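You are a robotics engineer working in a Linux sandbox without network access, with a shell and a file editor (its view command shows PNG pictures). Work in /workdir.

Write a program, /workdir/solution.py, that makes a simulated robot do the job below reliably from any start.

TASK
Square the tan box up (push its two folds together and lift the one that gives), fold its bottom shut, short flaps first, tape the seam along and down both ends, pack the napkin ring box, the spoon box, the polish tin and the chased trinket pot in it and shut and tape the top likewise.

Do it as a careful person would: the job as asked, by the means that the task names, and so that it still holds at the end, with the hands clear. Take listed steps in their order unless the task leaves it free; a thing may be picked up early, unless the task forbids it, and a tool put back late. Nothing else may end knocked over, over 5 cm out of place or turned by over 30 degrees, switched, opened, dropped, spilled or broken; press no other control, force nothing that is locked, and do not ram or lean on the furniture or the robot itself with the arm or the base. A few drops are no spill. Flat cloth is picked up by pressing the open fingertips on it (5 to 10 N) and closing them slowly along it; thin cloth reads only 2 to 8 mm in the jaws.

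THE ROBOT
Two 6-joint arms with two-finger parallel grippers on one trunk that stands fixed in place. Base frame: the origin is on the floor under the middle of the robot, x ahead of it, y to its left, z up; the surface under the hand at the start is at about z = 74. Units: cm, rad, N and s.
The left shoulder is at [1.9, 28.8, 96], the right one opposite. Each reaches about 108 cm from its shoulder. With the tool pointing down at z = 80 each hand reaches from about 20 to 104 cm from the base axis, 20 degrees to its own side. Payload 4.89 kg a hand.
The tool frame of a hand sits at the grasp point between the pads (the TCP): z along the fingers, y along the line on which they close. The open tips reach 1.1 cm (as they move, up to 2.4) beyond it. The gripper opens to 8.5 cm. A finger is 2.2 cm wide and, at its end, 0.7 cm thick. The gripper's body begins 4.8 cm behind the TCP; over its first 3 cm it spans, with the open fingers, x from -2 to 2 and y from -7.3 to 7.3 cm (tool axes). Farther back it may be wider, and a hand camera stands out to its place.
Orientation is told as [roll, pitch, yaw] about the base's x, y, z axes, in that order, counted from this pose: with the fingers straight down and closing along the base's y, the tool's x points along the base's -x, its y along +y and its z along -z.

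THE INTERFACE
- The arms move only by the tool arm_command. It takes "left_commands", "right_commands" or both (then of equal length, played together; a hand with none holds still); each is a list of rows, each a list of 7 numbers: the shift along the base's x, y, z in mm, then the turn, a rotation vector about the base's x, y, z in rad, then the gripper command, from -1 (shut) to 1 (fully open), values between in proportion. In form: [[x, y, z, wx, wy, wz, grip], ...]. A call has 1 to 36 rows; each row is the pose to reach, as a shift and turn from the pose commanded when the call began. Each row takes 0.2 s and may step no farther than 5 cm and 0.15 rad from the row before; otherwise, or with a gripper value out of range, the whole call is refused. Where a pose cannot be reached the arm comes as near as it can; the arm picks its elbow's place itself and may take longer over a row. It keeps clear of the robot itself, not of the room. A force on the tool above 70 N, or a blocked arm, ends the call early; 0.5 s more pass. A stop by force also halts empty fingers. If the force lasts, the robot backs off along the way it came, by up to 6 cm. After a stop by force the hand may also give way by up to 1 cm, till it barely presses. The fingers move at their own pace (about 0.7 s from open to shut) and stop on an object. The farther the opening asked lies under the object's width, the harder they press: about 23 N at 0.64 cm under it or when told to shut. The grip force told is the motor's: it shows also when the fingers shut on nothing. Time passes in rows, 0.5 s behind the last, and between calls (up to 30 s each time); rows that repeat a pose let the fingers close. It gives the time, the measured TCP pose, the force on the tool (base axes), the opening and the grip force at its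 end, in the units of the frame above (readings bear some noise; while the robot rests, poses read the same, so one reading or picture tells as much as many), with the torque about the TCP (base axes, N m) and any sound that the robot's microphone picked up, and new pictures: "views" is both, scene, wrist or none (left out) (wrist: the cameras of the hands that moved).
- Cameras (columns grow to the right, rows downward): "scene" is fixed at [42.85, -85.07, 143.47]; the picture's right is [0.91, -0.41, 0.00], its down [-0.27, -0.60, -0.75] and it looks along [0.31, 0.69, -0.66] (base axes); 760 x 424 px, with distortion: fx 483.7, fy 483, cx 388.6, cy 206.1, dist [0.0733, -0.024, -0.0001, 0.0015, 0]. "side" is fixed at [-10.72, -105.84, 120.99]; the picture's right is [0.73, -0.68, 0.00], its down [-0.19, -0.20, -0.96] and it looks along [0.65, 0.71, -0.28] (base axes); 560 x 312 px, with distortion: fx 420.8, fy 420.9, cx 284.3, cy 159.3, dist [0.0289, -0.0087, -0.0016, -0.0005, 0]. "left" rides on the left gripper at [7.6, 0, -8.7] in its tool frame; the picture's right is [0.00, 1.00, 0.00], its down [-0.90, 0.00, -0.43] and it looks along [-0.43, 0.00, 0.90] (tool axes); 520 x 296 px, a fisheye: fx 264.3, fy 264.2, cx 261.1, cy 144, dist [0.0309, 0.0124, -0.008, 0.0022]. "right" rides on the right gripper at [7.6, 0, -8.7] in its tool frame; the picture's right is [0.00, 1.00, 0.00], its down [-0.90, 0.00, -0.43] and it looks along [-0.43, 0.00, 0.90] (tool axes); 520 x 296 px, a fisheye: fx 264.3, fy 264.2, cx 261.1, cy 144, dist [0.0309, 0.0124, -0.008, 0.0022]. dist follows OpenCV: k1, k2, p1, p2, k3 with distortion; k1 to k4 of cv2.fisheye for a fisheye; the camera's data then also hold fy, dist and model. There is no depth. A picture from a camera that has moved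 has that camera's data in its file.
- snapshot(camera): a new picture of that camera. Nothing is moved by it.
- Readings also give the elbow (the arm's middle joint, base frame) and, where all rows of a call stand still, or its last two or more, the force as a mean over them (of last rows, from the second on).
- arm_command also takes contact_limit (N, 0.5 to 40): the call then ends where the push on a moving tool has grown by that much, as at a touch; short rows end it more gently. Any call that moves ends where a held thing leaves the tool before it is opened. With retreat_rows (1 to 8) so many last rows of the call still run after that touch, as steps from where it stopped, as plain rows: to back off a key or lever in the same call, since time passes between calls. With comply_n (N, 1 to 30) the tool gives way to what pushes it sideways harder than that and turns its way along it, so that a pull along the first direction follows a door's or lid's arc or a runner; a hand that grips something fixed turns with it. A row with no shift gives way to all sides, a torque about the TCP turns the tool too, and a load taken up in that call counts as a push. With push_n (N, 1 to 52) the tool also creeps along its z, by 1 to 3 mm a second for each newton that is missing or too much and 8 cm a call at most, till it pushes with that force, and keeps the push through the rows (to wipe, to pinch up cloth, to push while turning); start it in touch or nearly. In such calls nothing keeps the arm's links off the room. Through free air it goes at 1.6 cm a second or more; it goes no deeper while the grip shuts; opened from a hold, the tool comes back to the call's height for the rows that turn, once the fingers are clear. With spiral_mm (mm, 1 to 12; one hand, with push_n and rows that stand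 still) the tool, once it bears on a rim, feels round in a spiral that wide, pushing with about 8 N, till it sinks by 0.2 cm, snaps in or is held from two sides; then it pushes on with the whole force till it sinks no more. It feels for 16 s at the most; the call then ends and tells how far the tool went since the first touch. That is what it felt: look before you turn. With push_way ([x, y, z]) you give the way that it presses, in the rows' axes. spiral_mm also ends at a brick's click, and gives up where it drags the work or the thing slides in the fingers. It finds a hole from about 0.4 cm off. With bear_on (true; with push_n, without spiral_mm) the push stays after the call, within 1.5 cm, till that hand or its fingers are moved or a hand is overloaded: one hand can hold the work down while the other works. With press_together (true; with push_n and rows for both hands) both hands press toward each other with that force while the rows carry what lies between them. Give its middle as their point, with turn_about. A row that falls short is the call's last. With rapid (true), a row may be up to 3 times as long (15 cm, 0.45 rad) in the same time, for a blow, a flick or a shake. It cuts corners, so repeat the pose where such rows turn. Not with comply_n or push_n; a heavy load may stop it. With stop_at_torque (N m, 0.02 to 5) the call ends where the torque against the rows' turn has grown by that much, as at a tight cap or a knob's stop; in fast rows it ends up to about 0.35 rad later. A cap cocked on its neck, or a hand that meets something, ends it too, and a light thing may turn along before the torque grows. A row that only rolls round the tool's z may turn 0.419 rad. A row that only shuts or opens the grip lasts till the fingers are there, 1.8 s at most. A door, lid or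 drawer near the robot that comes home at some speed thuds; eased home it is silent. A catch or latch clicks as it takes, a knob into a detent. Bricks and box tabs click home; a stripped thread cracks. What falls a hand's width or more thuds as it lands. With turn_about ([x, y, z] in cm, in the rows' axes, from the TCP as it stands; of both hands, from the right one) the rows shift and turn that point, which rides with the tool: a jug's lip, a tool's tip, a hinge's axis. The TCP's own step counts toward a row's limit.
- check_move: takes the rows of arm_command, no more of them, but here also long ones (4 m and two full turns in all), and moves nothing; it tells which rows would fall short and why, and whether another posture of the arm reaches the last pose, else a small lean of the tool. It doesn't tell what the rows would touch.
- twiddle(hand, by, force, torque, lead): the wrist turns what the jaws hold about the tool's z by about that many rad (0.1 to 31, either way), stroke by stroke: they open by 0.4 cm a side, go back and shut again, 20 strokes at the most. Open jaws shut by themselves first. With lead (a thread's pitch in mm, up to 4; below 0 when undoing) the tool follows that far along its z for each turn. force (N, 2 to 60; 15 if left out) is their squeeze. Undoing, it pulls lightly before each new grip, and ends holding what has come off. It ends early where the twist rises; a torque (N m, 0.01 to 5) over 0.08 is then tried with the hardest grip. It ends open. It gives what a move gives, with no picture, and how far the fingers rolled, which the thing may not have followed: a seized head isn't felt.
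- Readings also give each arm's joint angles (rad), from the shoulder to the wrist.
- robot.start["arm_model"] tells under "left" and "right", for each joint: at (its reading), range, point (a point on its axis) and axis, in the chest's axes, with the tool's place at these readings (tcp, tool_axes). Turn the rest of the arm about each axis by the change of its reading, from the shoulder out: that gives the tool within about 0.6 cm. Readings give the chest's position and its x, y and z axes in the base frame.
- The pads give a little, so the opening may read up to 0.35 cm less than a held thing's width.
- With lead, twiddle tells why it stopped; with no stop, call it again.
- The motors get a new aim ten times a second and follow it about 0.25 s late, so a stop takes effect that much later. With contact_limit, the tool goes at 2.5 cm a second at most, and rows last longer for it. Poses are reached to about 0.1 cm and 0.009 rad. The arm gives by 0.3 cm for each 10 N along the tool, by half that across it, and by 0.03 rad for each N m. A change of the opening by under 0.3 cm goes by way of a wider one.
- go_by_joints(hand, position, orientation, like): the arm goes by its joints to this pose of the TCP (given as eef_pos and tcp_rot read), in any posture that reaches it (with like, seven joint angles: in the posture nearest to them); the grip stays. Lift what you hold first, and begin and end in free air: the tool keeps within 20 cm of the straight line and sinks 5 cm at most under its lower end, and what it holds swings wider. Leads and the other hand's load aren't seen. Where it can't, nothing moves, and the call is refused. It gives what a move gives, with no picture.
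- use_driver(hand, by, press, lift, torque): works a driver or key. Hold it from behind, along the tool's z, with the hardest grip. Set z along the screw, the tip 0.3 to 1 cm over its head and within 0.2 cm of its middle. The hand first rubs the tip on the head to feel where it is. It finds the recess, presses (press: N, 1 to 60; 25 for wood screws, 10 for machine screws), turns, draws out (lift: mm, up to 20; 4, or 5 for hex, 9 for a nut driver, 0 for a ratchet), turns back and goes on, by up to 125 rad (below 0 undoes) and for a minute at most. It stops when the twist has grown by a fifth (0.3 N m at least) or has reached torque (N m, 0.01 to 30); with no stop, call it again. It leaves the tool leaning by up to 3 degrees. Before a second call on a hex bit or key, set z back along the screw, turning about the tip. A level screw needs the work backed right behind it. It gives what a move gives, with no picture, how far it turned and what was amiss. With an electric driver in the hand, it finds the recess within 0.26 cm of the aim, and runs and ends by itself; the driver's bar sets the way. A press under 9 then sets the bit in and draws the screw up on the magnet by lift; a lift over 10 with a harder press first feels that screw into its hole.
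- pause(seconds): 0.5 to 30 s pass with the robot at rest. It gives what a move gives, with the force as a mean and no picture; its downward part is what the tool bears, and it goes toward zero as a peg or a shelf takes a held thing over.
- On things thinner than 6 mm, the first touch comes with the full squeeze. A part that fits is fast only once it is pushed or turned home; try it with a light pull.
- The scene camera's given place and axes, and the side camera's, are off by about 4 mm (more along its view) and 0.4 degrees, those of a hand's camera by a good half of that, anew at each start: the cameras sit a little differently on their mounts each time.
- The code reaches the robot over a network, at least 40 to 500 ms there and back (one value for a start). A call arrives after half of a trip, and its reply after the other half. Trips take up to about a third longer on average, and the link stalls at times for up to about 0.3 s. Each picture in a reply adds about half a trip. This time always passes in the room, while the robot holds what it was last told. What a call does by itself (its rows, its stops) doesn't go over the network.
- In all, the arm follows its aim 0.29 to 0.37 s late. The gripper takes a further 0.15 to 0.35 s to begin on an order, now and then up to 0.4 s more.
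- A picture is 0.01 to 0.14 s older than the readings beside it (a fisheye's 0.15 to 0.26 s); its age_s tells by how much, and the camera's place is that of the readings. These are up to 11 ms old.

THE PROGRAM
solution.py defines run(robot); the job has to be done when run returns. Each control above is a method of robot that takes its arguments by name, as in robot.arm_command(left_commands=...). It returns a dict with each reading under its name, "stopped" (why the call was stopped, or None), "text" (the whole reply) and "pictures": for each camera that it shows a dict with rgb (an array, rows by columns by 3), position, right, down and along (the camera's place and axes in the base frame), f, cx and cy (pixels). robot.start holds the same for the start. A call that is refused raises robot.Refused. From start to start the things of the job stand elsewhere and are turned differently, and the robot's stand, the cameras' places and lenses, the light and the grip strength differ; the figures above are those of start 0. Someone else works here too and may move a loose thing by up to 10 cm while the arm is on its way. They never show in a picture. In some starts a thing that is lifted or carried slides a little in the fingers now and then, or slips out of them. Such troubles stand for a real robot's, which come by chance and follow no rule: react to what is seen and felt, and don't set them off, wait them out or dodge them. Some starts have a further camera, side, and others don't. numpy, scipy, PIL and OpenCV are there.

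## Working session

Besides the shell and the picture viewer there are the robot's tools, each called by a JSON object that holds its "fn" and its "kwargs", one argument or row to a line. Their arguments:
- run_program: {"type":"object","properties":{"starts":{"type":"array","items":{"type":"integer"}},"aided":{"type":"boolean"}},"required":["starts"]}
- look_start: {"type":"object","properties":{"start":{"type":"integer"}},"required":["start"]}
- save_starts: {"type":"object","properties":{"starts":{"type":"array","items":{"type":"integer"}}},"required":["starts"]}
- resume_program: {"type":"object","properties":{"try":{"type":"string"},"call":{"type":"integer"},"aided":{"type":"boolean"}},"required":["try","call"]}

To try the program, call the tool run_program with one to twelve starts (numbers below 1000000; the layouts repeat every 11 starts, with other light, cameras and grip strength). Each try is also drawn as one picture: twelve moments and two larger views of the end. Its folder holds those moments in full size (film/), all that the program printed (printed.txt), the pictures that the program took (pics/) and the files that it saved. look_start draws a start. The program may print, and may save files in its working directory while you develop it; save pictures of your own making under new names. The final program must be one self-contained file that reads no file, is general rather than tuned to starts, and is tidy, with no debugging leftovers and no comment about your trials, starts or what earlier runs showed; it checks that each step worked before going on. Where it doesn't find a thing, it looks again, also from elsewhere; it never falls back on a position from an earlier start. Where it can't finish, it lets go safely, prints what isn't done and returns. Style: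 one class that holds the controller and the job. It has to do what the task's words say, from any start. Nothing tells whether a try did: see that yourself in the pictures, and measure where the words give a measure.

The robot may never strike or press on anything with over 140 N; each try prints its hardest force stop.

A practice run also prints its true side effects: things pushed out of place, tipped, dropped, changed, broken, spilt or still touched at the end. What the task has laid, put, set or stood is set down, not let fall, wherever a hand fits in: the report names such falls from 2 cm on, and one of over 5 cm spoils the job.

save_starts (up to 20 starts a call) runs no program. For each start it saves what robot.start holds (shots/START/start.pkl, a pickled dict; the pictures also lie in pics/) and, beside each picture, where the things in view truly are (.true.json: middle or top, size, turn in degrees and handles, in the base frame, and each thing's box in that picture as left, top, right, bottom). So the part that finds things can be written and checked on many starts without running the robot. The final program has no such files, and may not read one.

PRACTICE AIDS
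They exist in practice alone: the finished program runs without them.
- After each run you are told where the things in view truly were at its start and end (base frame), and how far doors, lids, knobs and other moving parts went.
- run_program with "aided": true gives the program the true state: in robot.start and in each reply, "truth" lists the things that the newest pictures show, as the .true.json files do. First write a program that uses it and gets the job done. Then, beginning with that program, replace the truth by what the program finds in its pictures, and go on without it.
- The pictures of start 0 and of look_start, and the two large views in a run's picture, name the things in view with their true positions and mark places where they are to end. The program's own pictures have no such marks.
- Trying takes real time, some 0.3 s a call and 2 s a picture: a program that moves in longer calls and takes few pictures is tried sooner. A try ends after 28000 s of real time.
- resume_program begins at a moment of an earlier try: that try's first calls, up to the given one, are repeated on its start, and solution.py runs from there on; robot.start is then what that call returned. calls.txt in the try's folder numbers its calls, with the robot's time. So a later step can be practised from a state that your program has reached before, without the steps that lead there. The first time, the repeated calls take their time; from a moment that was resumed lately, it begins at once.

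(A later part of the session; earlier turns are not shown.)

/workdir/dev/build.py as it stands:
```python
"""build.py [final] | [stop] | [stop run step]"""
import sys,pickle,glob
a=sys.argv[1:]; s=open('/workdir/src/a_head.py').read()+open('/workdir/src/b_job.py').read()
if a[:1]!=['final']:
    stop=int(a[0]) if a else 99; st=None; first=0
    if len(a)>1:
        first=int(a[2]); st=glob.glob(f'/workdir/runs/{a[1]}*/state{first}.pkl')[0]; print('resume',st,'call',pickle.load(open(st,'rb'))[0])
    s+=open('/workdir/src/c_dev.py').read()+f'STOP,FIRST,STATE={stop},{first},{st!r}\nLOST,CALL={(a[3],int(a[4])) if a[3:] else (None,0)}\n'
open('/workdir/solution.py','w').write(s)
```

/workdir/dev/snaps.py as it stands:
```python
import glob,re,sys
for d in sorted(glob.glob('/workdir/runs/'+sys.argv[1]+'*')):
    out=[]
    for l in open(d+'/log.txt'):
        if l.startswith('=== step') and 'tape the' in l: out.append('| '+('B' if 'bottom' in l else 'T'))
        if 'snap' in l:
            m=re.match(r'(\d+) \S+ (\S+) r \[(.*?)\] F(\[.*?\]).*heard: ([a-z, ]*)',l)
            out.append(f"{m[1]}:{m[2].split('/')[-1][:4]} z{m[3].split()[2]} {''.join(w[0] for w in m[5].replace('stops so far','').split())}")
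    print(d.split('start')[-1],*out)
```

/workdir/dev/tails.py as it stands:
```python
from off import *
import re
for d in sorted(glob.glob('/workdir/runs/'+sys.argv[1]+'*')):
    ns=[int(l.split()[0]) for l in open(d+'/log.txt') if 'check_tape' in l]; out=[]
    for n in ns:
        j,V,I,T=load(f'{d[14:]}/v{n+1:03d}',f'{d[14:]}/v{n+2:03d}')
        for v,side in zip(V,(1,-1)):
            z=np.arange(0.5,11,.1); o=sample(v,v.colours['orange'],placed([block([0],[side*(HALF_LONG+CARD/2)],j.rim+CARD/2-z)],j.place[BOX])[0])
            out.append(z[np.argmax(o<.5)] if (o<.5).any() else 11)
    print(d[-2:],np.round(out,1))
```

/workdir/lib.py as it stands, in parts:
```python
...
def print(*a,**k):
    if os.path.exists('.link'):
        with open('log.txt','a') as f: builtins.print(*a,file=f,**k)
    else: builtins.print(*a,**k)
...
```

{"fn": "run_program", "kwargs": {
  "starts": [100,101,102,103,104,105,106,107,108,109,110],
  "aided": false
}}

```text
start 100: the program ran to its end; ended at 886 s after 359 calls; force stops 0; side effects: none; picture: runs/061_start100/film.png
truly, at the start (base frame, cm): tan box middle [83.5, -14.6, 74.2], turned -118.0 degrees; napkin ring box middle [99.3, 14.8, 76.2], turned -109.0 degrees; tan box inside top [79.1, -12.3, 81.8], turned -118.0 degrees; spoon box middle [87.9, 10.0, 75.3], turned 91.0 degrees; polish tin middle [73.2, 10.1, 75.5], turned -179.0 degrees; chased trinket pot middle [69.4, 23.0, 75.9], turned -63.0 degrees; tan box back bottom flap middle [68.2, -23.4, 75.1], turned to 0.0 degrees (shut 90.0, open 0.0); tan box right bottom flap middle [66.8, -26.7, 74.4], turned to -0.0 degrees (shut 90.0, open 0.0); tan box back wall middle [76.4, -27.8, 75.1], turned to 178.0 degrees (shut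 90.0, open 0.0); tan box right wall middle [74.8, -31.0, 74.4], turned to 2.0 degrees (shut 90.0, open 0.0); tan box back top flap middle [84.7, -32.3, 75.1], turned to 0.0 degrees (shut 90.0, open 0.0); tan box right top flap middle [82.7, -35.2, 74.4], turned to -0.0 degrees (shut 90.0, open 0.0); tan box front bottom flap middle [75.2, -10.2, 74.2], turned to 0.0 degrees (shut 90.0, open 0.0); tan box left bottom flap middle [77.2, -7.3, 74.8], turned to 0.0 degrees (shut 90.0, open 0.0); tan box left wall middle [85.2, -11.5, 74.8], turned to 2.0 degrees (shut 90.0, open 0.0); tan box front top flap middle [91.8, -19.0, 74.2], turned to 0.0 degrees (shut 90.0, open 0.0)
truly, at the end (base frame, cm): tan box middle [79.0, -4.9, 79.7], turned -38.0 degrees; napkin ring box middle [71.2, -13.6, 76.9], turned -37.0 degrees; tan box inside top [74.3, -11.0, 74.8], turned -38.0 degrees; spoon box middle [76.8, -9.1, 76.0], turned 141.0 degrees; polish tin middle [68.9, -4.2, 76.2], turned -36.0 degrees; chased trinket pot middle [78.4, -18.0, 76.6], turned -103.0 degrees; tan box left top flap middle [68.2, -6.4, 84.8], turned to 91.3 degrees (shut 90.0, open 0.0); tan box right top flap middle [80.0, -15.2, 84.9], turned to 90.1 degrees (shut 90.0, open 0.0); tan box left wall middle [65.2, -4.0, 79.7], turned to 91.6 degrees (shut 90.0, open 0.0); tan box back top flap middle [71.6, -13.8, 85.3], turned to 90.2 degrees (shut 90.0, open 0.0); tan box front top flap middle [76.6, -7.9, 85.3], turned to 90.3 degrees (shut 90.0, open 0.0); tan box right wall middle [83.0, -17.7, 79.7], turned to 91.6 degrees (shut 90.0, open 0.0); tan box back wall middle [69.2, -16.8, 79.7], turned to 88.4 degrees (shut 90.0, open 0.0); tan box left bottom flap middle [68.2, -6.4, 74.5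], turned to 89.7 degrees (shut 90.0, open 0.0); tan box right bottom flap middle [80.0, -15.2, 74.5], turned to 89.7 degrees (shut 90.0, open 0.0); tan box back bottom flap middle [71.6, -13.8, 74.2], turned to 90.0 degrees (shut 90.0, open 0.0)
truly, parts that move: tan box back bottom flap turns from 90 (shut) to 0 (open) degrees: 0 at the start, 0 to 90.5 on the way, 90 at the end; tan box right bottom flap turns from 90 (shut) to 0 (open) degrees: -0 at the start, -0 to 160.6 on the way, 89.7 at the end; tan box back wall turns from 90 (shut) to 0 (open) degrees: 178 at the start, 45 to 178 on the way, 88.4 at the end; tan box right wall turns from 90 (shut) to 0 (open) degrees: 2 at the start, 2 to 135 on the way, 91.6 at the end; tan box back top flap turns from 90 (shut) to 0 (open) degrees: 0 at the start, -1.1 to 90.4 on the way, 90.2 at the end; tan box right top flap turns from 90 (shut) to 0 (open) degrees: -0 at the start, -0 to 146.5 on the way, 90.1 at the end; tan box front bottom flap turns from 90 (shut) to 0 (open) degrees: 0 at the start, -0.1 to 90.6 on the way, 90 at the end; tan box left bottom flap turns from 90 (shut) to 0 (open) degrees: 0 at the start, 0 to 155.4 on the way, 89.7 at the end
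The box is packed, and taped at the bottom and the top.

start 101: the program ran to its end; ended at 866 s after 370 calls; force stops 0; side effects: none; picture: runs/061_start101/film.png
truly, at the start (base frame, cm): tan box middle [76.2, -15.9, 74.2], turned -63.0 degrees; napkin ring box middle [97.4, 17.2, 76.2], turned -14.0 degrees; tan box inside top [71.8, -18.2, 81.8], turned -63.0 degrees; spoon box middle [77.5, 10.2, 75.3], turned 76.0 degrees; polish tin middle [80.0, 22.8, 75.5], turned -150.0 degrees; chased trinket pot middle [64.7, 12.9, 75.9], turned 100.0 degrees; tan box left bottom flap middle [66.6, -16.9, 74.8], turned to 0.0 degrees (shut 90.0, open 0.0); tan box front bottom flap middle [67.9, -20.2, 74.2], turned to 0.0 degrees (shut 90.0, open 0.0); tan box back bottom flap middle [74.8, -33.5, 75.1], turned to 0.0 degrees (shut 90.0, open 0.0); tan box left wall middle [74.6, -12.8, 74.8], turned to 2.0 degrees (shut 90.0, open 0.0); tan box right bottom flap middle [76.8, -36.5, 74.4], turned to -0.0 degrees (shut 90.0, open 0.0); tan box back wall middle [83.1, -29.2, 75.1], turned to 178.0 degrees (shut 90.0, open 0.0); tan box left top flap middle [82.6, -8.7, 74.8], turned to 0.0 degrees (shut 90.0, open 0.0); tan box front top flap middle [84.6, -11.6, 74.2], turned to 0.0 degrees (shut 90.0, open 0.0); tan box back top flap middle [91.5, -24.9, 75.1], turned to 0.0 degrees (shut 90.0, open 0.0); blue tape gun middle [83.6, -48.0, 76.9], turned 3.0 degrees
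truly, at the end (base frame, cm): tan box middle [77.8, -5.1, 79.7], turned -37.0 degrees; napkin ring box middle [70.4, -14.2, 76.9], turned -37.0 degrees; tan box inside top [73.3, -11.2, 74.8], turned -37.0 degrees; spoon box middle [76.9, -9.8, 76.0], turned -39.0 degrees; polish tin middle [68.9, -5.0, 76.2], turned -7.0 degrees; chased trinket pot middle [77.6, -17.7, 76.6], turned 78.0 degrees; tan box left top flap middle [67.1, -6.8, 84.9], turned to 90.0 degrees (shut 90.0, open 0.0); tan box right top flap middle [79.1, -15.4, 84.9], turned to 90.0 degrees (shut 90.0, open 0.0); tan box left wall middle [64.1, -4.5, 79.7], turned to 91.8 degrees (shut 90.0, open 0.0); tan box back top flap middle [70.6, -14.1, 85.3], turned to 90.2 degrees (shut 90.0, open 0.0); tan box front top flap middle [75.6, -8.1, 85.3], turned to 90.3 degrees (shut 90.0, open 0.0); tan box right wall middle [82.0, -17.8, 79.7], turned to 91.8 degrees (shut 90.0, open 0.0); tan box back wall middle [68.3, -17.1, 79.7], turned to 88.2 degrees (shut 90.0, open 0.0); blue tape gun middle [83.0, -48.2, 76.9], turned 2.0 degrees; tan box left bottom flap middle [67.1, -6.8, 74.5], turned to 89.7 degrees (shut 90.0, open 0.0); tan box right bottom flap middle [79.1, -15.4, 74.5], turned to 89.7 degrees (shut 90.0, open 0.0)
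truly, parts that move: tan box left bottom flap turns from 90 (shut) to 0 (open) degrees: 0 at the start, 0 to 166 on the way, 89.7 at the end; tan box front bottom flap turns from 90 (shut) to 0 (open) degrees: 0 at the start, -0.1 to 90.4 on the way, 90 at the end; tan box back bottom flap turns from 90 (shut) to 0 (open) degrees: 0 at the start, 0 to 90.6 on the way, 90 at the end; tan box left wall turns from 90 (shut) to 0 (open) degrees: 2 at the start, 2 to 135 on the way, 91.8 at the end; tan box right bottom flap turns from 90 (shut) to 0 (open) degrees: -0 at the start, -0 to 149.9 on the way, 89.7 at the end; tan box back wall turns from 90 (shut) to 0 (open) degrees: 178 at the start, 45 to 178 on the way, 88.2 at the end; tan box left top flap turns from 90 (shut) to 0 (open) degrees: 0 at the start, 0 to 149 on the way, 90 at the end; tan box front top flap turns from 90 (shut) to 0 (open) degrees: 0 at the start, -1.1 to 90.3 on the way, 90.3 at the end
The box is packed, and taped at the bottom and the top.

start 102: the program ran to its end; ended at 835 s after 339 calls; force stops 0; side effects: none; picture: runs/061_start102/film.png
truly, at the start (base frame, cm): tan box middle [87.5, -9.2, 74.2], turned -122.0 degrees; napkin ring box middle [81.2, 19.5, 76.2], turned 54.0 degrees; tan box inside top [83.3, -6.5, 81.8], turned -122.0 degrees; spoon box middle [91.8, 17.1, 75.3], turned -88.0 degrees; polish tin middle [68.7, 10.0, 75.5], turned -118.0 degrees; chased trinket pot middle [68.4, 20.8, 75.9], turned -155.0 degrees; tan box right bottom flap middle [70.0, -20.0, 74.4], turned to -0.0 degrees (shut 90.0, open 0.0); tan box back bottom flap middle [71.6, -16.9, 75.1], turned to 0.0 degrees (shut 90.0, open 0.0); tan box right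 wall middle [77.6, -24.8, 74.4], turned to 2.0 degrees (shut 90.0, open 0.0); tan box back wall middle [79.5, -21.9, 75.1], turned to 178.0 degrees (shut 90.0, open 0.0); tan box right top flap middle [85.2, -29.6, 74.4], turned to -0.0 degrees (shut 90.0, open 0.0); tan box back top flap middle [87.4, -26.9, 75.1], turned to 0.0 degrees (shut 90.0, open 0.0); tan box front bottom flap middle [79.5, -4.2, 74.2], turned to 0.0 degrees (shut 90.0, open 0.0); tan box left bottom flap middle [81.7, -1.4, 74.8], turned to 0.0 degrees (shut 90.0, open 0.0)
truly, at the end (base frame, cm): tan box middle [78.9, -5.0, 79.7], turned -38.0 degrees; napkin ring box middle [71.3, -14.0, 76.9], turned 142.0 degrees; tan box inside top [74.1, -11.1, 74.8], turned -38.0 degrees; spoon box middle [77.1, -9.2, 76.0], turned 139.0 degrees; polish tin middle [69.2, -4.3, 76.2], turned 24.0 degrees; chased trinket pot middle [78.4, -18.1, 76.6], turned 166.0 degrees; tan box left top flap middle [68.3, -6.5, 84.9], turned to 90.0 degrees (shut 90.0, open 0.0); tan box right top flap middle [79.9, -15.6, 84.9], turned to 90.0 degrees (shut 90.0, open 0.0); tan box left wall middle [65.3, -4.1, 79.7], turned to 89.9 degrees (shut 90.0, open 0.0); tan box front top flap middle [76.5, -8.0, 85.3], turned to 90.3 degrees (shut 90.0, open 0.0); tan box back top flap middle [71.7, -14.1, 85.3], turned to 90.2 degrees (shut 90.0, open 0.0); tan box right wall middle [82.9, -18.0, 79.7], turned to 89.9 degrees (shut 90.0, open 0.0); tan box back wall middle [69.3, -17.1, 79.7], turned to 90.1 degrees (shut 90.0, open 0.0); blue tape gun middle [88.3, -49.5, 76.9], turned 35.0 degrees; tan box left bottom flap middle [68.3, -6.5, 74.5], turned to 89.7 degrees (shut 90.0, open 0.0); tan box right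 bottom flap middle [79.9, -15.6, 74.5], turned to 89.7 degrees (shut 90.0, open 0.0)
truly, parts that move: tan box right bottom flap turns from 90 (shut) to 0 (open) degrees: -0 at the start, -0 to 150.4 on the way, 89.7 at the end; tan box back bottom flap turns from 90 (shut) to 0 (open) degrees: 0 at the start, 0 to 90.5 on the way, 90 at the end; tan box right wall turns from 90 (shut) to 0 (open) degrees: 2 at the start, 2 to 135 on the way, 89.9 at the end; tan box back wall turns from 90 (shut) to 0 (open) degrees: 178 at the start, 45 to 178 on the way, 90.1 at the end; tan box right top flap turns from 90 (shut) to 0 (open) degrees: -0 at the start, -0 to 146.4 on the way, 90 at the end; tan box back top flap turns from 90 (shut) to 0 (open) degrees: 0 at the start, 0 to 90.3 on the way, 90.2 at the end; tan box front bottom flap turns from 90 (shut) to 0 (open) degrees: 0 at the start, -0.1 to 90.5 on the way, 90 at the end; tan box left bottom flap turns from 90 (shut) to 0 (open) degrees: 0 at the start, 0 to 165.5 on the way, 89.7 at the end
The box is packed, and taped at the bottom and the top.

start 103: the program ran to its end; ended at 968 s after 390 calls; force stops 0; side effects: none; picture: runs/061_start103/film.png
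truly, at the start (base frame, cm): tan box middle [82.6, -3.9, 74.2], turned -107.0 degrees; napkin ring box middle [77.7, 18.2, 76.2], turned -89.0 degrees; tan box inside top [77.9, -2.5, 81.8], turned -107.0 degrees; spoon box middle [65.4, 17.3, 75.3], turned 19.0 degrees; polish tin middle [65.0, 3.7, 75.5], turned -10.0 degrees; chased trinket pot middle [71.6, 30.6, 75.9], turned 97.0 degrees; tan box back bottom flap middle [69.3, -15.5, 75.1], turned to 0.0 degrees (shut 90.0, open 0.0); tan box right bottom flap middle [68.6, -19.0, 74.4], turned to -0.0 degrees (shut 90.0, open 0.0); tan box back wall middle [78.3, -18.3, 75.1], turned to 178.0 degrees (shut 90.0, open 0.0); tan box right wall middle [77.2, -21.7, 74.4], turned to 2.0 degrees (shut 90.0, open 0.0); tan box front bottom flap middle [73.7, -1.2, 74.2], turned to 0.0 degrees (shut 90.0, open 0.0); tan box left bottom flap middle [75.1, 2.0, 74.8], turned to 0.0 degrees (shut 90.0, open 0.0); tan box left wall middle [83.7, -0.6, 74.8], turned to 2.0 degrees (shut 90.0, open 0.0); tan box back top flap middle [87.2, -21.0, 75.1], turned to 0.0 degrees (shut 90.0, open 0.0); tan box right top flap middle [85.8, -24.3, 74.4], turned to -0.0 degrees (shut 90.0, open 0.0)
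truly, at the end (base frame, cm): tan box middle [77.6, -5.0, 79.7], turned -37.0 degrees; napkin ring box middle [70.4, -13.5, 76.9], turned 143.0 degrees; tan box inside top [73.0, -11.2, 74.8], turned -37.0 degrees; spoon box middle [77.1, -10.0, 76.0], turned -43.0 degrees; polish tin middle [68.8, -4.8, 76.2], turned 150.0 degrees; chased trinket pot middle [77.7, -18.0, 76.6], turned 61.0 degrees; tan box left top flap middle [67.1, -6.8, 84.9], turned to 90.4 degrees (shut 90.0, open 0.0); tan box right top flap middle [78.9, -15.6, 84.9], turned to 90.3 degrees (shut 90.0, open 0.0); tan box left wall middle [64.0, -4.5, 79.7], turned to 89.8 degrees (shut 90.0, open 0.0); tan box front top flap middle [75.3, -8.1, 85.3], turned to 90.3 degrees (shut 90.0, open 0.0); tan box back top flap middle [70.7, -14.3, 85.3], turned to 90.2 degrees (shut 90.0, open 0.0); tan box right wall middle [82.0, -17.9, 79.7], turned to 89.8 degrees (shut 90.0, open 0.0); tan box back wall middle [68.4, -17.4, 79.7], turned to 90.2 degrees (shut 90.0, open 0.0); tan box left bottom flap middle [67.1, -6.8, 74.5], turned to 89.7 degrees (shut 90.0, open 0.0); blue tape gun middle [81.7, -52.3, 76.9], turned 15.0 degrees; tan box right bottom flap middle [78.9, -15.6, 74.5], turned to 89.7 degrees (shut 90.0, open 0.0)
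truly, parts that move: tan box back bottom flap turns from 90 (shut) to 0 (open) degrees: 0 at the start, 0 to 90.8 on the way, 90 at the end; tan box right bottom flap turns from 90 (shut) to 0 (open) degrees: -0 at the start, -0 to 160.9 on the way, 89.7 at the end; tan box back wall turns from 90 (shut) to 0 (open) degrees: 178 at the start, 45 to 178 on the way, 90.2 at the end; tan box right wall turns from 90 (shut) to 0 (open) degrees: 2 at the start, 2 to 135 on the way, 89.8 at the end; tan box front bottom flap turns from 90 (shut) to 0 (open) degrees: 0 at the start, -0.1 to 90.8 on the way, 90 at the end; tan box left bottom flap turns from 90 (shut) to 0 (open) degrees: 0 at the start, 0 to 158.4 on the way, 89.7 at the end; tan box left wall turns from 90 (shut) to 0 (open) degrees: 2 at the start, 2 to 135 on the way, 89.8 at the end; tan box back top flap turns from 90 (shut) to 0 (open) degrees: 0 at the start, -0.2 to 90.4 on the way, 90.2 at the end
Trying again, because the tape gun slipped out of the fingers.
Trying again, because the tape gun slipped out of the fingers.
The box is packed, and taped at the bottom and the top.

start 104: the program ran to its end; ended at 931 s after 385 calls; force stops 0; side effects: none; picture: runs/061_start104/film.png
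truly, at the start (base frame, cm): tan box middle [73.5, -18.4, 74.2], turned -36.0 degrees; napkin ring box middle [94.5, 5.4, 76.2], turned 108.0 degrees; tan box inside top [70.6, -22.4, 81.8], turned -36.0 degrees; spoon box middle [79.8, 11.0, 75.3], turned -86.0 degrees; polish tin middle [61.4, -1.9, 75.5], turned 3.0 degrees; chased trinket pot middle [71.0, 13.1, 75.9], turned 80.0 degrees; tan box left bottom flap middle [65.4, -23.6, 74.8], turned to 0.0 degrees (shut 90.0, open 0.0); tan box front bottom flap middle [68.0, -26.0, 74.2], turned to 0.0 degrees (shut 90.0, open 0.0); tan box left wall middle [70.7, -16.3, 74.8], turned to 2.0 degrees (shut 90.0, open 0.0); tan box back bottom flap middle [80.1, -34.8, 75.1], turned to 0.0 degrees (shut 90.0, open 0.0); tan box right bottom flap middle [83.2, -36.5, 74.4], turned to -0.0 degrees (shut 90.0, open 0.0); tan box left top flap middle [76.0, -9.0, 74.8], turned to 0.0 degrees (shut 90.0, open 0.0); tan box back wall middle [85.7, -27.2, 75.1], turned to 178.0 degrees (shut 90.0, open 0.0); tan box front top flap middle [79.1, -10.8, 74.2], turned to 0.0 degrees (shut 90.0, open 0.0)
truly, at the end (base frame, cm): tan box middle [77.9, -4.9, 79.7], turned -39.0 degrees; napkin ring box middle [70.8, -13.1, 76.9], turned 141.0 degrees; tan box inside top [73.1, -10.9, 74.8], turned -39.0 degrees; spoon box middle [77.0, -10.0, 76.0], turned -44.0 degrees; polish tin middle [68.4, -4.6, 76.2], turned 144.0 degrees; chased trinket pot middle [76.8, -17.9, 76.6], turned 56.0 degrees; tan box left top flap middle [67.5, -6.3, 84.8], turned to 91.7 degrees (shut 90.0, open 0.0); tan box right top flap middle [78.9, -15.6, 84.8], turned to 91.0 degrees (shut 90.0, open 0.0); tan box left wall middle [64.5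, -3.9, 79.7], turned to 89.1 degrees (shut 90.0, open 0.0); tan box front top flap middle [75.5, -7.8, 85.3], turned to 90.4 degrees (shut 90.0, open 0.0); tan box back top flap middle [70.9, -14.0, 85.3], turned to 90.2 degrees (shut 90.0, open 0.0); tan box right wall middle [81.9, -17.9, 79.7], turned to 89.1 degrees (shut 90.0, open 0.0); tan box back wall middle [68.5, -17.0, 79.7], turned to 90.9 degrees (shut 90.0, open 0.0); tan box left bottom flap middle [67.5, -6.3, 74.5], turned to 89.7 degrees (shut 90.0, open 0.0); blue tape gun middle [86.3, -51.8, 76.9], turned 18.0 degrees; tan box right bottom flap middle [78.9, -15.6, 74.5], turned to 89.7 degrees (shut 90.0, open 0.0)
truly, parts that move: tan box left bottom flap turns from 90 (shut) to 0 (open) degrees: 0 at the start, 0 to 161.9 on the way, 89.7 at the end; tan box front bottom flap turns from 90 (shut) to 0 (open) degrees: 0 at the start, -0.1 to 90.7 on the way, 90 at the end; tan box left wall turns from 90 (shut) to 0 (open) degrees: 2 at the start, 2 to 135 on the way, 89.1 at the end; tan box back bottom flap turns from 90 (shut) to 0 (open) degrees: 0 at the start, 0 to 90.6 on the way, 90.1 at the end; tan box right bottom flap turns from 90 (shut) to 0 (open) degrees: -0 at the start, -0.1 to 154.2 on the way, 89.7 at the end; tan box left top flap turns from 90 (shut) to 0 (open) degrees: 0 at the start, 0 to 152.3 on the way, 91.7 at the end; tan box back wall turns from 90 (shut) to 0 (open) degrees: 178 at the start, 45 to 178 on the way, 90.9 at the end; tan box front top flap turns from 90 (shut) to 0 (open) degrees: 0 at the start, 0 to 90.4 on the way, 90.4 at the end
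The box is packed, and taped at the bottom and the top.

start 105: the program ran to its end; ended at 924 s after 354 calls; force stops 0; side effects: none; picture: runs/061_start105/film.png
truly, at the start (base frame, cm): tan box middle [79.0, -7.2, 74.2], turned -78.0 degrees; napkin ring box middle [100.4, 13.7, 76.2], turned 139.0 degrees; tan box inside top [74.2, -8.2, 81.8], turned -78.0 degrees; spoon box middle [81.7, 13.2, 75.3], turned -80.0 degrees; polish tin middle [71.9, 16.9, 75.5], turned 34.0 degrees; chased trinket pot middle [63.8, 26.3, 75.9], turned 91.0 degrees; tan box back bottom flap middle [72.9, -23.8, 75.1], turned to 0.0 degrees (shut 90.0, open 0.0); tan box right bottom flap middle [74.0, -27.2, 74.4], turned to -0.0 degrees (shut 90.0, open 0.0); tan box front bottom flap middle [69.8, -9.1, 74.2], turned to 0.0 degrees (shut 90.0, open 0.0); tan box left bottom flap middle [69.5, -5.6, 74.8], turned to 0.0 degrees (shut 90.0, open 0.0); tan box back wall middle [82.1, -21.9, 75.1], turned to 178.0 degrees (shut 90.0, open 0.0); tan box left wall middle [78.3, -3.8, 74.8], turned to 2.0 degrees (shut 90.0, open 0.0); blue tape gun middle [81.8, -40.9, 76.9], turned 17.0 degrees; tan box back top flap middle [91.3, -19.9, 75.1], turned to 0.0 degrees (shut 90.0, open 0.0); tan box right top flap middle [91.6, -23.4, 74.4], turned to -0.0 degrees (shut 90.0, open 0.0); tan box front top flap middle [88.2, -5.3, 74.2], turned to 0.0 degrees (shut 90.0, open 0.0)
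truly, at the end (base frame, cm): tan box middle [77.8, -0.8, 79.7], turned -38.0 degrees; napkin ring box middle [70.5, -9.4, 76.9], turned 142.0 degrees; tan box inside top [73.1, -6.9, 74.8], turned -38.0 degrees; spoon box middle [76.7, -5.6, 76.0], turned -40.0 degrees; polish tin middle [69.0, -0.8, 76.2], turned 175.0 degrees; chased trinket pot middle [77.2, -13.9, 76.6], turned 50.0 degrees; tan box left top flap middle [67.2, -2.4, 84.9], turned to 90.0 degrees (shut 90.0, open 0.0); tan box right top flap middle [78.9, -11.4, 84.9], turned to 90.0 degrees (shut 90.0, open 0.0); tan box left wall middle [64.2, -0.1, 79.7], turned to 89.8 degrees (shut 90.0, open 0.0); tan box front top flap middle [75.4, -3.8, 85.3], turned to 90.3 degrees (shut 90.0, open 0.0); tan box back top flap middle [70.7, -9.9, 85.3], turned to 90.2 degrees (shut 90.0, open 0.0); tan box right wall middle [81.9, -13.7, 79.7], turned to 89.8 degrees (shut 90.0, open 0.0); blue tape gun middle [82.0, -41.0, 76.9], turned 15.0 degrees; tan box back wall middle [68.4, -13.0, 79.7], turned to 90.2 degrees (shut 90.0, open 0.0); tan box left bottom flap middle [67.2, -2.4, 74.5], turned to 89.7 degrees (shut 90.0, open 0.0); tan box right bottom flap middle [78.9, -11.4, 74.5], turned to 89.7 degrees (shut 90.0, open 0.0)
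truly, parts that move: tan box back bottom flap turns from 90 (shut) to 0 (open) degrees: 0 at the start, 0 to 90.8 on the way, 90 at the end; tan box right bottom flap turns from 90 (shut) to 0 (open) degrees: -0 at the start, -0 to 146.2 on the way, 89.7 at the end; tan box front bottom flap turns from 90 (shut) to 0 (open) degrees: 0 at the start, -0.1 to 90.8 on the way, 90 at the end; tan box left bottom flap turns from 90 (shut) to 0 (open) degrees: 0 at the start, 0 to 170.2 on the way, 89.7 at the end; tan box back wall turns from 90 (shut) to 0 (open) degrees: 178 at the start, 45 to 178 on the way, 90.2 at the end; tan box left wall turns from 90 (shut) to 0 (open) degrees: 2 at the start, 2 to 135 on the way, 89.8 at the end; tan box back top flap turns from 90 (shut) to 0 (open) degrees: 0 at the start, -0.3 to 90.3 on the way, 90.2 at the end; tan box right top flap turns from 90 (shut) to 0 (open) degrees: -0 at the start, -0 to 146.2 on the way, 90 at the end
The box is packed, and taped at the bottom and the top.

start 106: the program ran to its end; ended at 830 s after 331 calls; force stops 0; side effects: none; picture: runs/061_start106/film.png
truly, at the start (base frame, cm): tan box middle [76.5, -2.5, 74.2], turned -90.0 degrees; napkin ring box middle [79.1, 32.4, 76.2], turned 133.0 degrees; tan box inside top [71.5, -2.5, 81.8], turned -90.0 degrees; spoon box middle [65.6, 31.2, 75.3], turned 130.0 degrees; polish tin middle [75.6, 16.8, 75.5], turned 123.0 degrees; chased trinket pot middle [95.1, 10.9, 75.9], turned -151.0 degrees; tan box back bottom flap middle [67.1, -17.5, 75.1], turned to 0.0 degrees (shut 90.0, open 0.0); tan box right bottom flap middle [67.5, -21.0, 74.4], turned to -0.0 degrees (shut 90.0, open 0.0); tan box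 front bottom flap middle [67.1, -2.5, 74.2], turned to 0.0 degrees (shut 90.0, open 0.0); tan box left bottom flap middle [67.5, 1.0, 74.8], turned to 0.0 degrees (shut 90.0, open 0.0); tan box back wall middle [76.5, -17.5, 75.1], turned to 178.0 degrees (shut 90.0, open 0.0); tan box right wall middle [76.5, -21.0, 74.4], turned to 2.0 degrees (shut 90.0, open 0.0); tan box left wall middle [76.5, 1.0, 74.8], turned to 2.0 degrees (shut 90.0, open 0.0); tan box back top flap middle [85.9, -17.5, 75.1], turned to 0.0 degrees (shut 90.0, open 0.0); tan box front top flap middle [85.9, -2.5, 74.2], turned to 0.0 degrees (shut 90.0, open 0.0); tan box left top flap middle [85.5, 1.0, 74.8], turned to 0.0 degrees (shut 90.0, open 0.0)
truly, at the end (base frame, cm): tan box middle [77.9, -3.3, 79.7], turned -38.0 degrees; napkin ring box middle [70.6, -11.7, 76.9], turned -38.0 degrees; tan box inside top [73.1, -9.4, 74.8], turned -38.0 degrees; spoon box middle [76.9, -8.8, 76.0], turned 141.0 degrees; polish tin middle [68.9, -3.1, 76.2], turned -81.0 degrees; chased trinket pot middle [77.2, -16.5, 76.6], turned -173.0 degrees; tan box left top flap middle [67.4, -4.9, 84.9], turned to 90.1 degrees (shut 90.0, open 0.0); tan box right top flap middle [79.0, -14.0, 84.9], turned to 90.0 degrees (shut 90.0, open 0.0); tan box left wall middle [64.3, -2.6, 79.7], turned to 89.6 degrees (shut 90.0, open 0.0); tan box front top flap middle [75.5, -6.4, 85.3], turned to 90.3 degrees (shut 90.0, open 0.0); tan box back top flap middle [70.8, -12.5, 85.3], turned to 90.2 degrees (shut 90.0, open 0.0); tan box right wall middle [82.0, -16.3, 79.7], turned to 89.6 degrees (shut 90.0, open 0.0); blue tape gun middle [78.6, -43.4, 76.9], turned 9.0 degrees; tan box back wall middle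 [68.5, -15.5, 79.7], turned to 90.4 degrees (shut 90.0, open 0.0); tan box left bottom flap middle [67.4, -4.9, 74.5], turned to 89.7 degrees (shut 90.0, open 0.0); tan box right bottom flap middle [79.0, -14.0, 74.5], turned to 89.7 degrees (shut 90.0, open 0.0)
truly, parts that move: tan box back bottom flap turns from 90 (shut) to 0 (open) degrees: 0 at the start, 0 to 90.7 on the way, 90 at the end; tan box right bottom flap turns from 90 (shut) to 0 (open) degrees: -0 at the start, -0 to 152.2 on the way, 89.7 at the end; tan box front bottom flap turns from 90 (shut) to 0 (open) degrees: 0 at the start, -0.1 to 90.7 on the way, 90 at the end; tan box left bottom flap turns from 90 (shut) to 0 (open) degrees: 0 at the start, 0 to 160.5 on the way, 89.7 at the end; tan box back wall turns from 90 (shut) to 0 (open) degrees: 178 at the start, 45 to 178 on the way, 90.4 at the end; tan box right wall turns from 90 (shut) to 0 (open) degrees: 2 at the start, 2 to 135 on the way, 89.6 at the end; tan box left wall turns from 90 (shut) to 0 (open) degrees: 2 at the start, 2 to 135 on the way, 89.6 at the end; tan box back top flap turns from 90 (shut) to 0 (open) degrees: 0 at the start, -0.4 to 90.3 on the way, 90.2 at the end
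The box is packed, and taped at the bottom and the top.

start 107: the program ran to its end; ended at 1135 s after 411 calls; force stops 0; side effects: none; picture: runs/061_start107/film.png
truly, at the start (base frame, cm): tan box middle [75.8, -21.1, 74.2], turned -94.0 degrees; napkin ring box middle [102.1, -3.0, 76.2], turned -158.0 degrees; tan box inside top [70.9, -20.7, 81.8], turned -94.0 degrees; spoon box middle [88.2, 7.2, 75.3], turned 161.0 degrees; polish tin middle [71.3, 4.8, 75.5], turned -92.0 degrees; chased trinket pot middle [85.9, -3.5, 75.9], turned 14.0 degrees; tan box back bottom flap middle [65.3, -35.3, 75.1], turned to 0.0 degrees (shut 90.0, open 0.0); tan box right bottom flap middle [65.5, -38.8, 74.4], turned to -0.0 degrees (shut 90.0, open 0.0); tan box front bottom flap middle [66.4, -20.4, 74.2], turned to 0.0 degrees (shut 90.0, open 0.0); tan box back wall middle [74.7, -36.0, 75.1], turned to 178.0 degrees (shut 90.0, open 0.0); tan box left bottom flap middle [67.1, -16.9, 74.8], turned to 0.0 degrees (shut 90.0, open 0.0); tan box right wall middle [74.4, -39.5, 74.4], turned to 2.0 degrees (shut 90.0, open 0.0); tan box left wall middle [76.1, -17.6, 74.8], turned to 2.0 degrees (shut 90.0, open 0.0); tan box back top flap middle [84.0, -36.7, 75.1], turned to 0.0 degrees (shut 90.0, open 0.0); tan box right top flap middle [83.4, -40.2, 74.4], turned to -0.0 degrees (shut 90.0, open 0.0); tan box front top flap middle [85.2, -21.8, 74.2], turned to 0.0 degrees (shut 90.0, open 0.0)
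truly, at the end (base frame, cm): tan box middle [78.3, -5.0, 79.7], turned -36.0 degrees; napkin ring box middle [71.0, -14.3, 76.9], turned 144.0 degrees; tan box inside top [73.8, -11.2, 74.8], turned -36.0 degrees; spoon box middle [76.2, -8.8, 76.0], turned 144.0 degrees; polish tin middle [68.3, -4.5, 76.2], turned 64.0 degrees; chased trinket pot middle [78.3, -18.2, 76.6], turned 12.0 degrees; tan box left top flap middle [67.6, -6.8, 84.9], turned to 90.0 degrees (shut 90.0, open 0.0); tan box right top flap middle [79.6, -15.3, 84.9], turned to 90.0 degrees (shut 90.0, open 0.0); tan box left wall middle [64.5, -4.4, 79.7], turned to 91.7 degrees (shut 90.0, open 0.0); tan box back top flap middle [71.1, -14.0, 85.3], turned to 90.2 degrees (shut 90.0, open 0.0); tan box front top flap middle [76.0, -8.1, 85.3], turned to 90.3 degrees (shut 90.0, open 0.0); tan box right wall middle [82.6, -17.7, 79.7], turned to 91.7 degrees (shut 90.0, open 0.0); tan box back wall middle [68.8, -17.1, 79.7], turned to 88.3 degrees (shut 90.0, open 0.0); tan box left bottom flap middle [67.6, -6.8, 74.5], turned to 89.7 degrees (shut 90.0, open 0.0); leaflet middle [107.4, -34.2, 87.3], turned -88.0 degrees; tan box back bottom flap middle [71.1, -14.0, 74.2], turned to 90.0 degrees (shut 90.0, open 0.0)
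truly, parts that move: tan box back bottom flap turns from 90 (shut) to 0 (open) degrees: 0 at the start, 0 to 90.5 on the way, 90 at the end; tan box right bottom flap turns from 90 (shut) to 0 (open) degrees: -0 at the start, -0 to 161.8 on the way, 89.7 at the end; tan box front bottom flap turns from 90 (shut) to 0 (open) degrees: 0 at the start, -0.2 to 90.6 on the way, 90 at the end; tan box back wall turns from 90 (shut) to 0 (open) degrees: 178 at the start, 45 to 178 on the way, 88.3 at the end; tan box left bottom flap turns from 90 (shut) to 0 (open) degrees: 0 at the start, 0 to 156.1 on the way, 89.7 at the end; tan box right wall turns from 90 (shut) to 0 (open) degrees: 2 at the start, 2 to 135 on the way, 91.7 at the end; tan box left wall turns from 90 (shut) to 0 (open) degrees: 2 at the start, 2 to 135 on the way, 91.7 at the end; tan box back top flap turns from 90 (shut) to 0 (open) degrees: 0 at the start, 0 to 90.3 on the way, 90.2 at the end
Trying again, because the spoon box slipped out of the fingers.
The box is packed, and taped at the bottom and the top.

start 108: the program ran to its end; ended at 968 s after 359 calls; force stops 0; side effects: none; picture: runs/061_start108/film.png
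truly, at the start (base frame, cm): tan box middle [81.5, -12.5, 74.2], turned -90.0 degrees; napkin ring box middle [92.8, 5.6, 76.2], turned -109.0 degrees; tan box inside top [76.5, -12.5, 81.8], turned -90.0 degrees; spoon box middle [73.9, 26.4, 75.3], turned 142.0 degrees; polish tin middle [85.1, 23.8, 75.5], turned 87.0 degrees; chased trinket pot middle [72.3, 2.1, 75.9], turned 171.0 degrees; tan box back bottom flap middle [72.1, -27.5, 75.1], turned to 0.0 degrees (shut 90.0, open 0.0); tan box right bottom flap middle [72.5, -31.0, 74.4], turned to -0.0 degrees (shut 90.0, open 0.0); tan box back wall middle [81.5, -27.5, 75.1], turned to 178.0 degrees (shut 90.0, open 0.0); tan box front bottom flap middle [72.1, -12.5, 74.2], turned to 0.0 degrees (shut 90.0, open 0.0); tan box left bottom flap middle [72.5, -9.0, 74.8], turned to 0.0 degrees (shut 90.0, open 0.0); blue tape gun middle [83.9, -53.6, 76.9], turned 10.0 degrees; tan box back top flap middle [90.9, -27.5, 75.1], turned to 0.0 degrees (shut 90.0, open 0.0); tan box left wall middle [81.5, -9.0, 74.8], turned to 2.0 degrees (shut 90.0, open 0.0); tan box front top flap middle [90.9, -12.5, 74.2], turned to 0.0 degrees (shut 90.0, open 0.0); tan box left top flap middle [90.5, -9.0, 74.8], turned to 0.0 degrees (shut 90.0, open 0.0)
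truly, at the end (base frame, cm): tan box middle [78.4, -5.1, 79.7], turned -38.0 degrees; napkin ring box middle [70.6, -13.4, 76.9], turned -37.0 degrees; tan box inside top [73.7, -11.2, 74.8], turned -38.0 degrees; spoon box middle [77.5, -10.4, 76.0], turned 137.0 degrees; polish tin middle [68.5, -4.6, 76.2], turned -130.0 degrees; chased trinket pot middle [78.3, -18.6, 76.6], turned 175.0 degrees; tan box left top flap middle [67.9, -6.7, 84.9], turned to 90.7 degrees (shut 90.0, open 0.0); tan box right top flap middle [79.5, -15.7, 84.9], turned to 90.6 degrees (shut 90.0, open 0.0); tan box left wall middle [64.8, -4.4, 79.7], turned to 89.8 degrees (shut 90.0, open 0.0); tan box front top flap middle [76.0, -8.1, 85.3], turned to 90.3 degrees (shut 90.0, open 0.0); tan box back top flap middle [71.4, -14.3, 85.3], turned to 90.2 degrees (shut 90.0, open 0.0); tan box right wall middle [82.6, -18.0, 79.7], turned to 89.8 degrees (shut 90.0, open 0.0); tan box back wall middle [69.0, -17.3, 79.7], turned to 90.2 degrees (shut 90.0, open 0.0); tan box left bottom flap middle [67.9, -6.7, 74.5], turned to 89.7 degrees (shut 90.0, open 0.0); blue tape gun middle [84.2, -54.1, 76.9], turned 9.0 degrees; tan box right bottom flap middle [79.5, -15.7, 74.5], turned to 89.7 degrees (shut 90.0, open 0.0)
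truly, parts that move: tan box back bottom flap turns from 90 (shut) to 0 (open) degrees: 0 at the start, 0 to 90.9 on the way, 90.1 at the end; tan box right bottom flap turns from 90 (shut) to 0 (open) degrees: -0 at the start, -0 to 164.8 on the way, 89.7 at the end; tan box back wall turns from 90 (shut) to 0 (open) degrees: 178 at the start, 45 to 178 on the way, 90.2 at the end; tan box front bottom flap turns from 90 (shut) to 0 (open) degrees: 0 at the start, -0.1 to 90.9 on the way, 90 at the end; tan box left bottom flap turns from 90 (shut) to 0 (open) degrees: 0 at the start, 0 to 150.2 on the way, 89.7 at the end; tan box back top flap turns from 90 (shut) to 0 (open) degrees: 0 at the start, 0 to 90.4 on the way, 90.2 at the end; tan box left wall turns from 90 (shut) to 0 (open) degrees: 2 at the start, 2 to 135 on the way, 89.8 at the end; tan box front top flap turns from 90 (shut) to 0 (open) degrees: 0 at the start, -1.3 to 90.4 on the way, 90.3 at the end
The box is packed, and taped at the bottom and the top.

start 109: the program ran to its end; ended at 925 s after 337 calls; force stops 0; side effects: none; picture: runs/061_start109/film.png
truly, at the start (base frame, cm): tan box middle [79.2, -6.0, 74.2], turned -75.0 degrees; napkin ring box middle [96.1, 35.7, 76.2], turned 145.0 degrees; tan box inside top [74.4, -7.3, 81.8], turned -75.0 degrees; spoon box middle [78.9, 12.0, 75.3], turned 179.0 degrees; polish tin middle [77.0, 41.2, 75.5], turned -23.0 degrees; chased trinket pot middle [87.7, 20.8, 75.9], turned 177.0 degrees; tan box front bottom flap middle [70.1, -8.4, 74.2], turned to 0.0 degrees (shut 90.0, open 0.0); tan box left bottom flap middle [69.6, -4.9, 74.8], turned to 0.0 degrees (shut 90.0, open 0.0); tan box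 back bottom flap middle [74.1, -22.9, 75.1], turned to 0.0 degrees (shut 90.0, open 0.0); tan box right bottom flap middle [75.4, -26.2, 74.4], turned to -0.0 degrees (shut 90.0, open 0.0); tan box left wall middle [78.2, -2.6, 74.8], turned to 2.0 degrees (shut 90.0, open 0.0); tan box back wall middle [83.1, -20.4, 75.1], turned to 178.0 degrees (shut 90.0, open 0.0); tan box right wall middle [84.1, -23.8, 74.4], turned to 2.0 degrees (shut 90.0, open 0.0); tan box left top flap middle [86.9, -0.2, 74.8], turned to 0.0 degrees (shut 90.0, open 0.0); tan box front top flap middle [88.2, -3.5, 74.2], turned to 0.0 degrees (shut 90.0, open 0.0); tan box back top flap middle [92.2, -17.9, 75.1], turned to 0.0 degrees (shut 90.0, open 0.0)
truly, at the end (base frame, cm): tan box middle [78.3, -5.2, 79.7], turned -37.0 degrees; napkin ring box middle [71.3, -14.0, 76.9], turned 143.0 degrees; tan box inside top [73.7, -11.3, 74.8], turned -37.0 degrees; spoon box middle [77.2, -9.7, 76.0], turned 140.0 degrees; polish tin middle [69.3, -5.2, 76.2], turned 105.0 degrees; chased trinket pot middle [77.9, -18.0, 76.6], turned 135.0 degrees; tan box left top flap middle [67.5, -6.9, 84.9], turned to 90.0 degrees (shut 90.0, open 0.0); tan box right top flap middle [79.4, -15.5, 84.9], turned to 90.0 degrees (shut 90.0, open 0.0); tan box left wall middle [64.5, -4.5, 79.7], turned to 91.9 degrees (shut 90.0, open 0.0); tan box back top flap middle [70.9, -14.1, 85.3], turned to 90.2 degrees (shut 90.0, open 0.0); tan box front top flap middle [76.0, -8.3, 85.3], turned to 90.3 degrees (shut 90.0, open 0.0); tan box right wall middle [82.4, -17.9, 79.7], turned to 91.9 degrees (shut 90.0, open 0.0); blue tape gun middle [81.4, -47.7, 76.9], turned 25.0 degrees; tan box back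 wall middle [68.6, -17.2, 79.7], turned to 88.1 degrees (shut 90.0, open 0.0); tan box left bottom flap middle [67.5, -6.9, 74.5], turned to 89.7 degrees (shut 90.0, open 0.0); tan box right bottom flap middle [79.4, -15.5, 74.5], turned to 89.7 degrees (shut 90.0, open 0.0)
truly, parts that move: tan box front bottom flap turns from 90 (shut) to 0 (open) degrees: 0 at the start, -0.1 to 90.6 on the way, 90 at the end; tan box left bottom flap turns from 90 (shut) to 0 (open) degrees: 0 at the start, 0 to 150.9 on the way, 89.7 at the end; tan box back bottom flap turns from 90 (shut) to 0 (open) degrees: 0 at the start, 0 to 90.4 on the way, 90 at the end; tan box right bottom flap turns from 90 (shut) to 0 (open) degrees: -0 at the start, -0 to 165.5 on the way, 89.7 at the end; tan box left wall turns from 90 (shut) to 0 (open) degrees: 2 at the start, 2 to 135 on the way, 91.9 at the end; tan box back wall turns from 90 (shut) to 0 (open) degrees: 178 at the start, 45 to 178 on the way, 88.1 at the end; tan box right wall turns from 90 (shut) to 0 (open) degrees: 2 at the start, 2 to 135 on the way, 91.9 at the end; tan box left top flap turns from 90 (shut) to 0 (open) degrees: 0 at the start, 0 to 145.5 on the way, 90 at the end
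The box is packed, and taped at the bottom and the top.

start 110: the program ran to its end; ended at 874 s after 366 calls; force stops 0; side effects: none; picture: runs/061_start110/film.png
truly, at the start (base frame, cm): napkin ring box middle [66.2, -5.4, 76.2], turned 68.0 degrees; tan box inside top [81.6, -26.2, 81.8], turned -118.0 degrees; spoon box middle [86.0, -3.7, 75.3], turned -119.0 degrees; polish tin middle [73.1, 17.5, 75.5], turned 70.0 degrees; chased trinket pot middle [85.9, 13.8, 75.9], turned -24.0 degrees; tan box right bottom flap middle [69.3, -40.6, 74.4], turned to -0.0 degrees (shut 90.0, open 0.0); tan box back bottom flap middle [70.7, -37.3, 75.1], turned to 0.0 degrees (shut 90.0, open 0.0); tan box right wall middle [77.3, -44.9, 74.4], turned to 2.0 degrees (shut 90.0, open 0.0); tan box back wall middle [78.9, -41.8, 75.1], turned to 178.0 degrees (shut 90.0, open 0.0); tan box right top flap middle [85.2, -49.1, 74.4], turned to -0.0 degrees (shut 90.0, open 0.0); tan box front bottom flap middle [77.7, -24.1, 74.2], turned to 0.0 degrees (shut 90.0, open 0.0); tan box back top flap middle [87.2, -46.2, 75.1], turned to 0.0 degrees (shut 90.0, open 0.0); tan box left bottom flap middle [79.7, -21.2, 74.8], turned to 0.0 degrees (shut 90.0, open 0.0); tan box left wall middle [87.6, -25.4, 74.8], turned to 2.0 degrees (shut 90.0, open 0.0)
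truly, at the end (base frame, cm): tan box middle [77.8, -4.9, 79.7], turned -38.0 degrees; napkin ring box middle [70.4, -13.4, 76.9], turned 143.0 degrees; tan box inside top [73.1, -11.0, 74.8], turned -38.0 degrees; spoon box middle [76.9, -9.7, 76.0], turned 138.0 degrees; polish tin middle [68.7, -4.4, 76.2], turned -133.0 degrees; chased trinket pot middle [77.3, -17.7, 76.6], turned -47.0 degrees; tan box left top flap middle [67.4, -6.5, 84.8], turned to 91.5 degrees (shut 90.0, open 0.0); tan box right top flap middle [79.0, -15.5, 84.8], turned to 91.0 degrees (shut 90.0, open 0.0); tan box left wall middle [64.3, -4.2, 79.7], turned to 89.5 degrees (shut 90.0, open 0.0); tan box front top flap middle [75.5, -7.9, 85.3], turned to 90.4 degrees (shut 90.0, open 0.0); tan box back top flap middle [70.9, -14.1, 85.3], turned to 90.2 degrees (shut 90.0, open 0.0); tan box right wall middle [82.0, -17.9, 79.7], turned to 89.5 degrees (shut 90.0, open 0.0); tan box back wall middle [68.5, -17.1, 79.7], turned to 90.5 degrees (shut 90.0, open 0.0); tan box left bottom flap middle [67.4, -6.5, 74.5], turned to 89.7 degrees (shut 90.0, open 0.0); tan box right bottom flap middle [79.0, -15.5, 74.5], turned to 89.7 degrees (shut 90.0, open 0.0); tan box front bottom flap middle [75.5, -7.9, 74.2], turned to 90.0 degrees (shut 90.0, open 0.0)
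truly, parts that move: tan box right bottom flap turns from 90 (shut) to 0 (open) degrees: -0 at the start, -0 to 156.9 on the way, 89.7 at the end; tan box back bottom flap turns from 90 (shut) to 0 (open) degrees: 0 at the start, 0 to 90.6 on the way, 90 at the end; tan box right wall turns from 90 (shut) to 0 (open) degrees: 2 at the start, 2 to 135 on the way, 89.5 at the end; tan box back wall turns from 90 (shut) to 0 (open) degrees: 178 at the start, 45 to 178 on the way, 90.5 at the end; tan box right top flap turns from 90 (shut) to 0 (open) degrees: -0 at the start, -0 to 146.1 on the way, 91 at the end; tan box front bottom flap turns from 90 (shut) to 0 (open) degrees: 0 at the start, -0.1 to 90.6 on the way, 90 at the end; tan box back top flap turns from 90 (shut) to 0 (open) degrees: 0 at the start, -1.1 to 90.4 on the way, 90.2 at the end; tan box left bottom flap turns from 90 (shut) to 0 (open) degrees: 0 at the start, 0 to 156.4 on the way, 89.7 at the end
The box is packed, and taped at the bottom and the top.
```

```bash
cd /workdir; python3 dev/snaps.py 061 | cut -c1-80; python3 dev/tails.py 061; grep -B1 -A1 "stow/follow" runs/061*/log.txt | cut -c10-110; grep -h "pin_short_flaps l" runs/061*/log.txt | wc -l
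cp -r src dev/src_061; python3 dev/build.py final && python3 -m py_compile solution.py && awk 'length>120' solution.py | wc -l && grep -c -i "open(\|pickle\|truth\|debug\|todo" solution.py; python3 - <<'E'
import ast,re
s=open('/workdir/solution.py').read(); t=ast.parse(s)
names=[n.name for n in ast.walk(t) if isinstance(n,ast.FunctionDef)]+[x.id for n in t.body if isinstance(n,ast.Assign) for g in n.targets for x in ast.walk(g) if isinstance(x,ast.Name)]
print('unused',[n for n in names if len(re.findall(r'\b'+n+r'\b',s))<2 and n!='__init__'])
E
md5sum solution.py
```

```text
100 | B 157:roll z104.7 s | T 343:roll z97.5 s
101 | B 167:roll z104.8 s | T 354:roll z97.4 s
102 | B 134:roll z105. s | T 323:roll z97.6 s
103 | B 144:roll z105. s | T 374:roll z97.7 s
104 | B 175:roll z104.8 s | T 369:roll z97.6 s
105 | B 153:roll z104.3 s | T 338:roll z97.2 s
106 | B 128:roll z104.8 s | T 315:roll z97.8 s
107 | B 184:roll z105. s | T 395:roll z97.6 s
108 | B 143:roll z104.8 s | T 343:roll z97.6 s
109 | B 136:roll z104.8 s | T 321:roll z97.5 s
110 | B 165:roll z104.7 s | T 348:roll z94. srsr 349:roll z96.1 srsrsrsr 350:rol
00 [ 6.6  6.1 11.  11. ]
01 [ 6.6  6.  11.  11. ]
02 [ 6.5  6.3 11.  11. ]
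03 [ 6.5  5.7 11.  10.8]
04 [ 6.   6.9 11.  11. ]
05 [ 6.   6.4 11.  11. ]
06 [ 6.2  6.4 11.  11. ]
07 [ 6.7  6.3 11.  11. ]
08 [ 7.2  6.5 11.  11. ]
09 [ 6.7  6.3 11.  11. ]
10 [ 6.5  6.7 11.  11. ]
start107/log.txt-273 [740] pack/stow/lower l [75.7 -9.1 79.6] F[0 1 0] g4.4 stopped in row 11 (left h
start107/log.txt:274 [743] pack/stow/follow l [75.7 -8.4 80.7] F[ 0  1 -2] g4.4
start107/log.txt-275 [745] pack/stow/lower l [75.7 -8.4 79.6] F[1 1 0] g4.4 stopped in row 6 (left ha
start107/log.txt:276 [748] pack/stow/follow l [75.7 -7.7 80.5] F[0 0 0] g4.4
start107/log.txt-277 [750] pack/stow/lower l [75.7 -7.8 79.6] F[ 1 -1  1] g4.4 stopped in row 6 (left

start107/log.txt-293 [795] pack/stow/lower l [75.3 -0.2 80.6] F[0 1 0] g5.3 stopped in row 7 (left ha
start107/log.txt:294 [797] pack/stow/follow l [75.3  0.6 81.5] F[-1  0 -1] g5.3
start107/log.txt-295 [800] pack/stow/lower l [75.3  0.7 80.3] F[2 0 0] g5.3 stopped in row 8 (left ha
start107/log.txt:296 [802] pack/stow/follow l [75.2  1.2 81.3] F[ 0  0 -1] g5.3
start107/log.txt-297 [806] pack/stow/lower l [75.2  1.1 78.2] F[1 0 0] g5.3 stopped in row 15 (left h
0
0
0
unused []
4238affc5adcb0efdab1c26ee4b01dc2  solution.py
```

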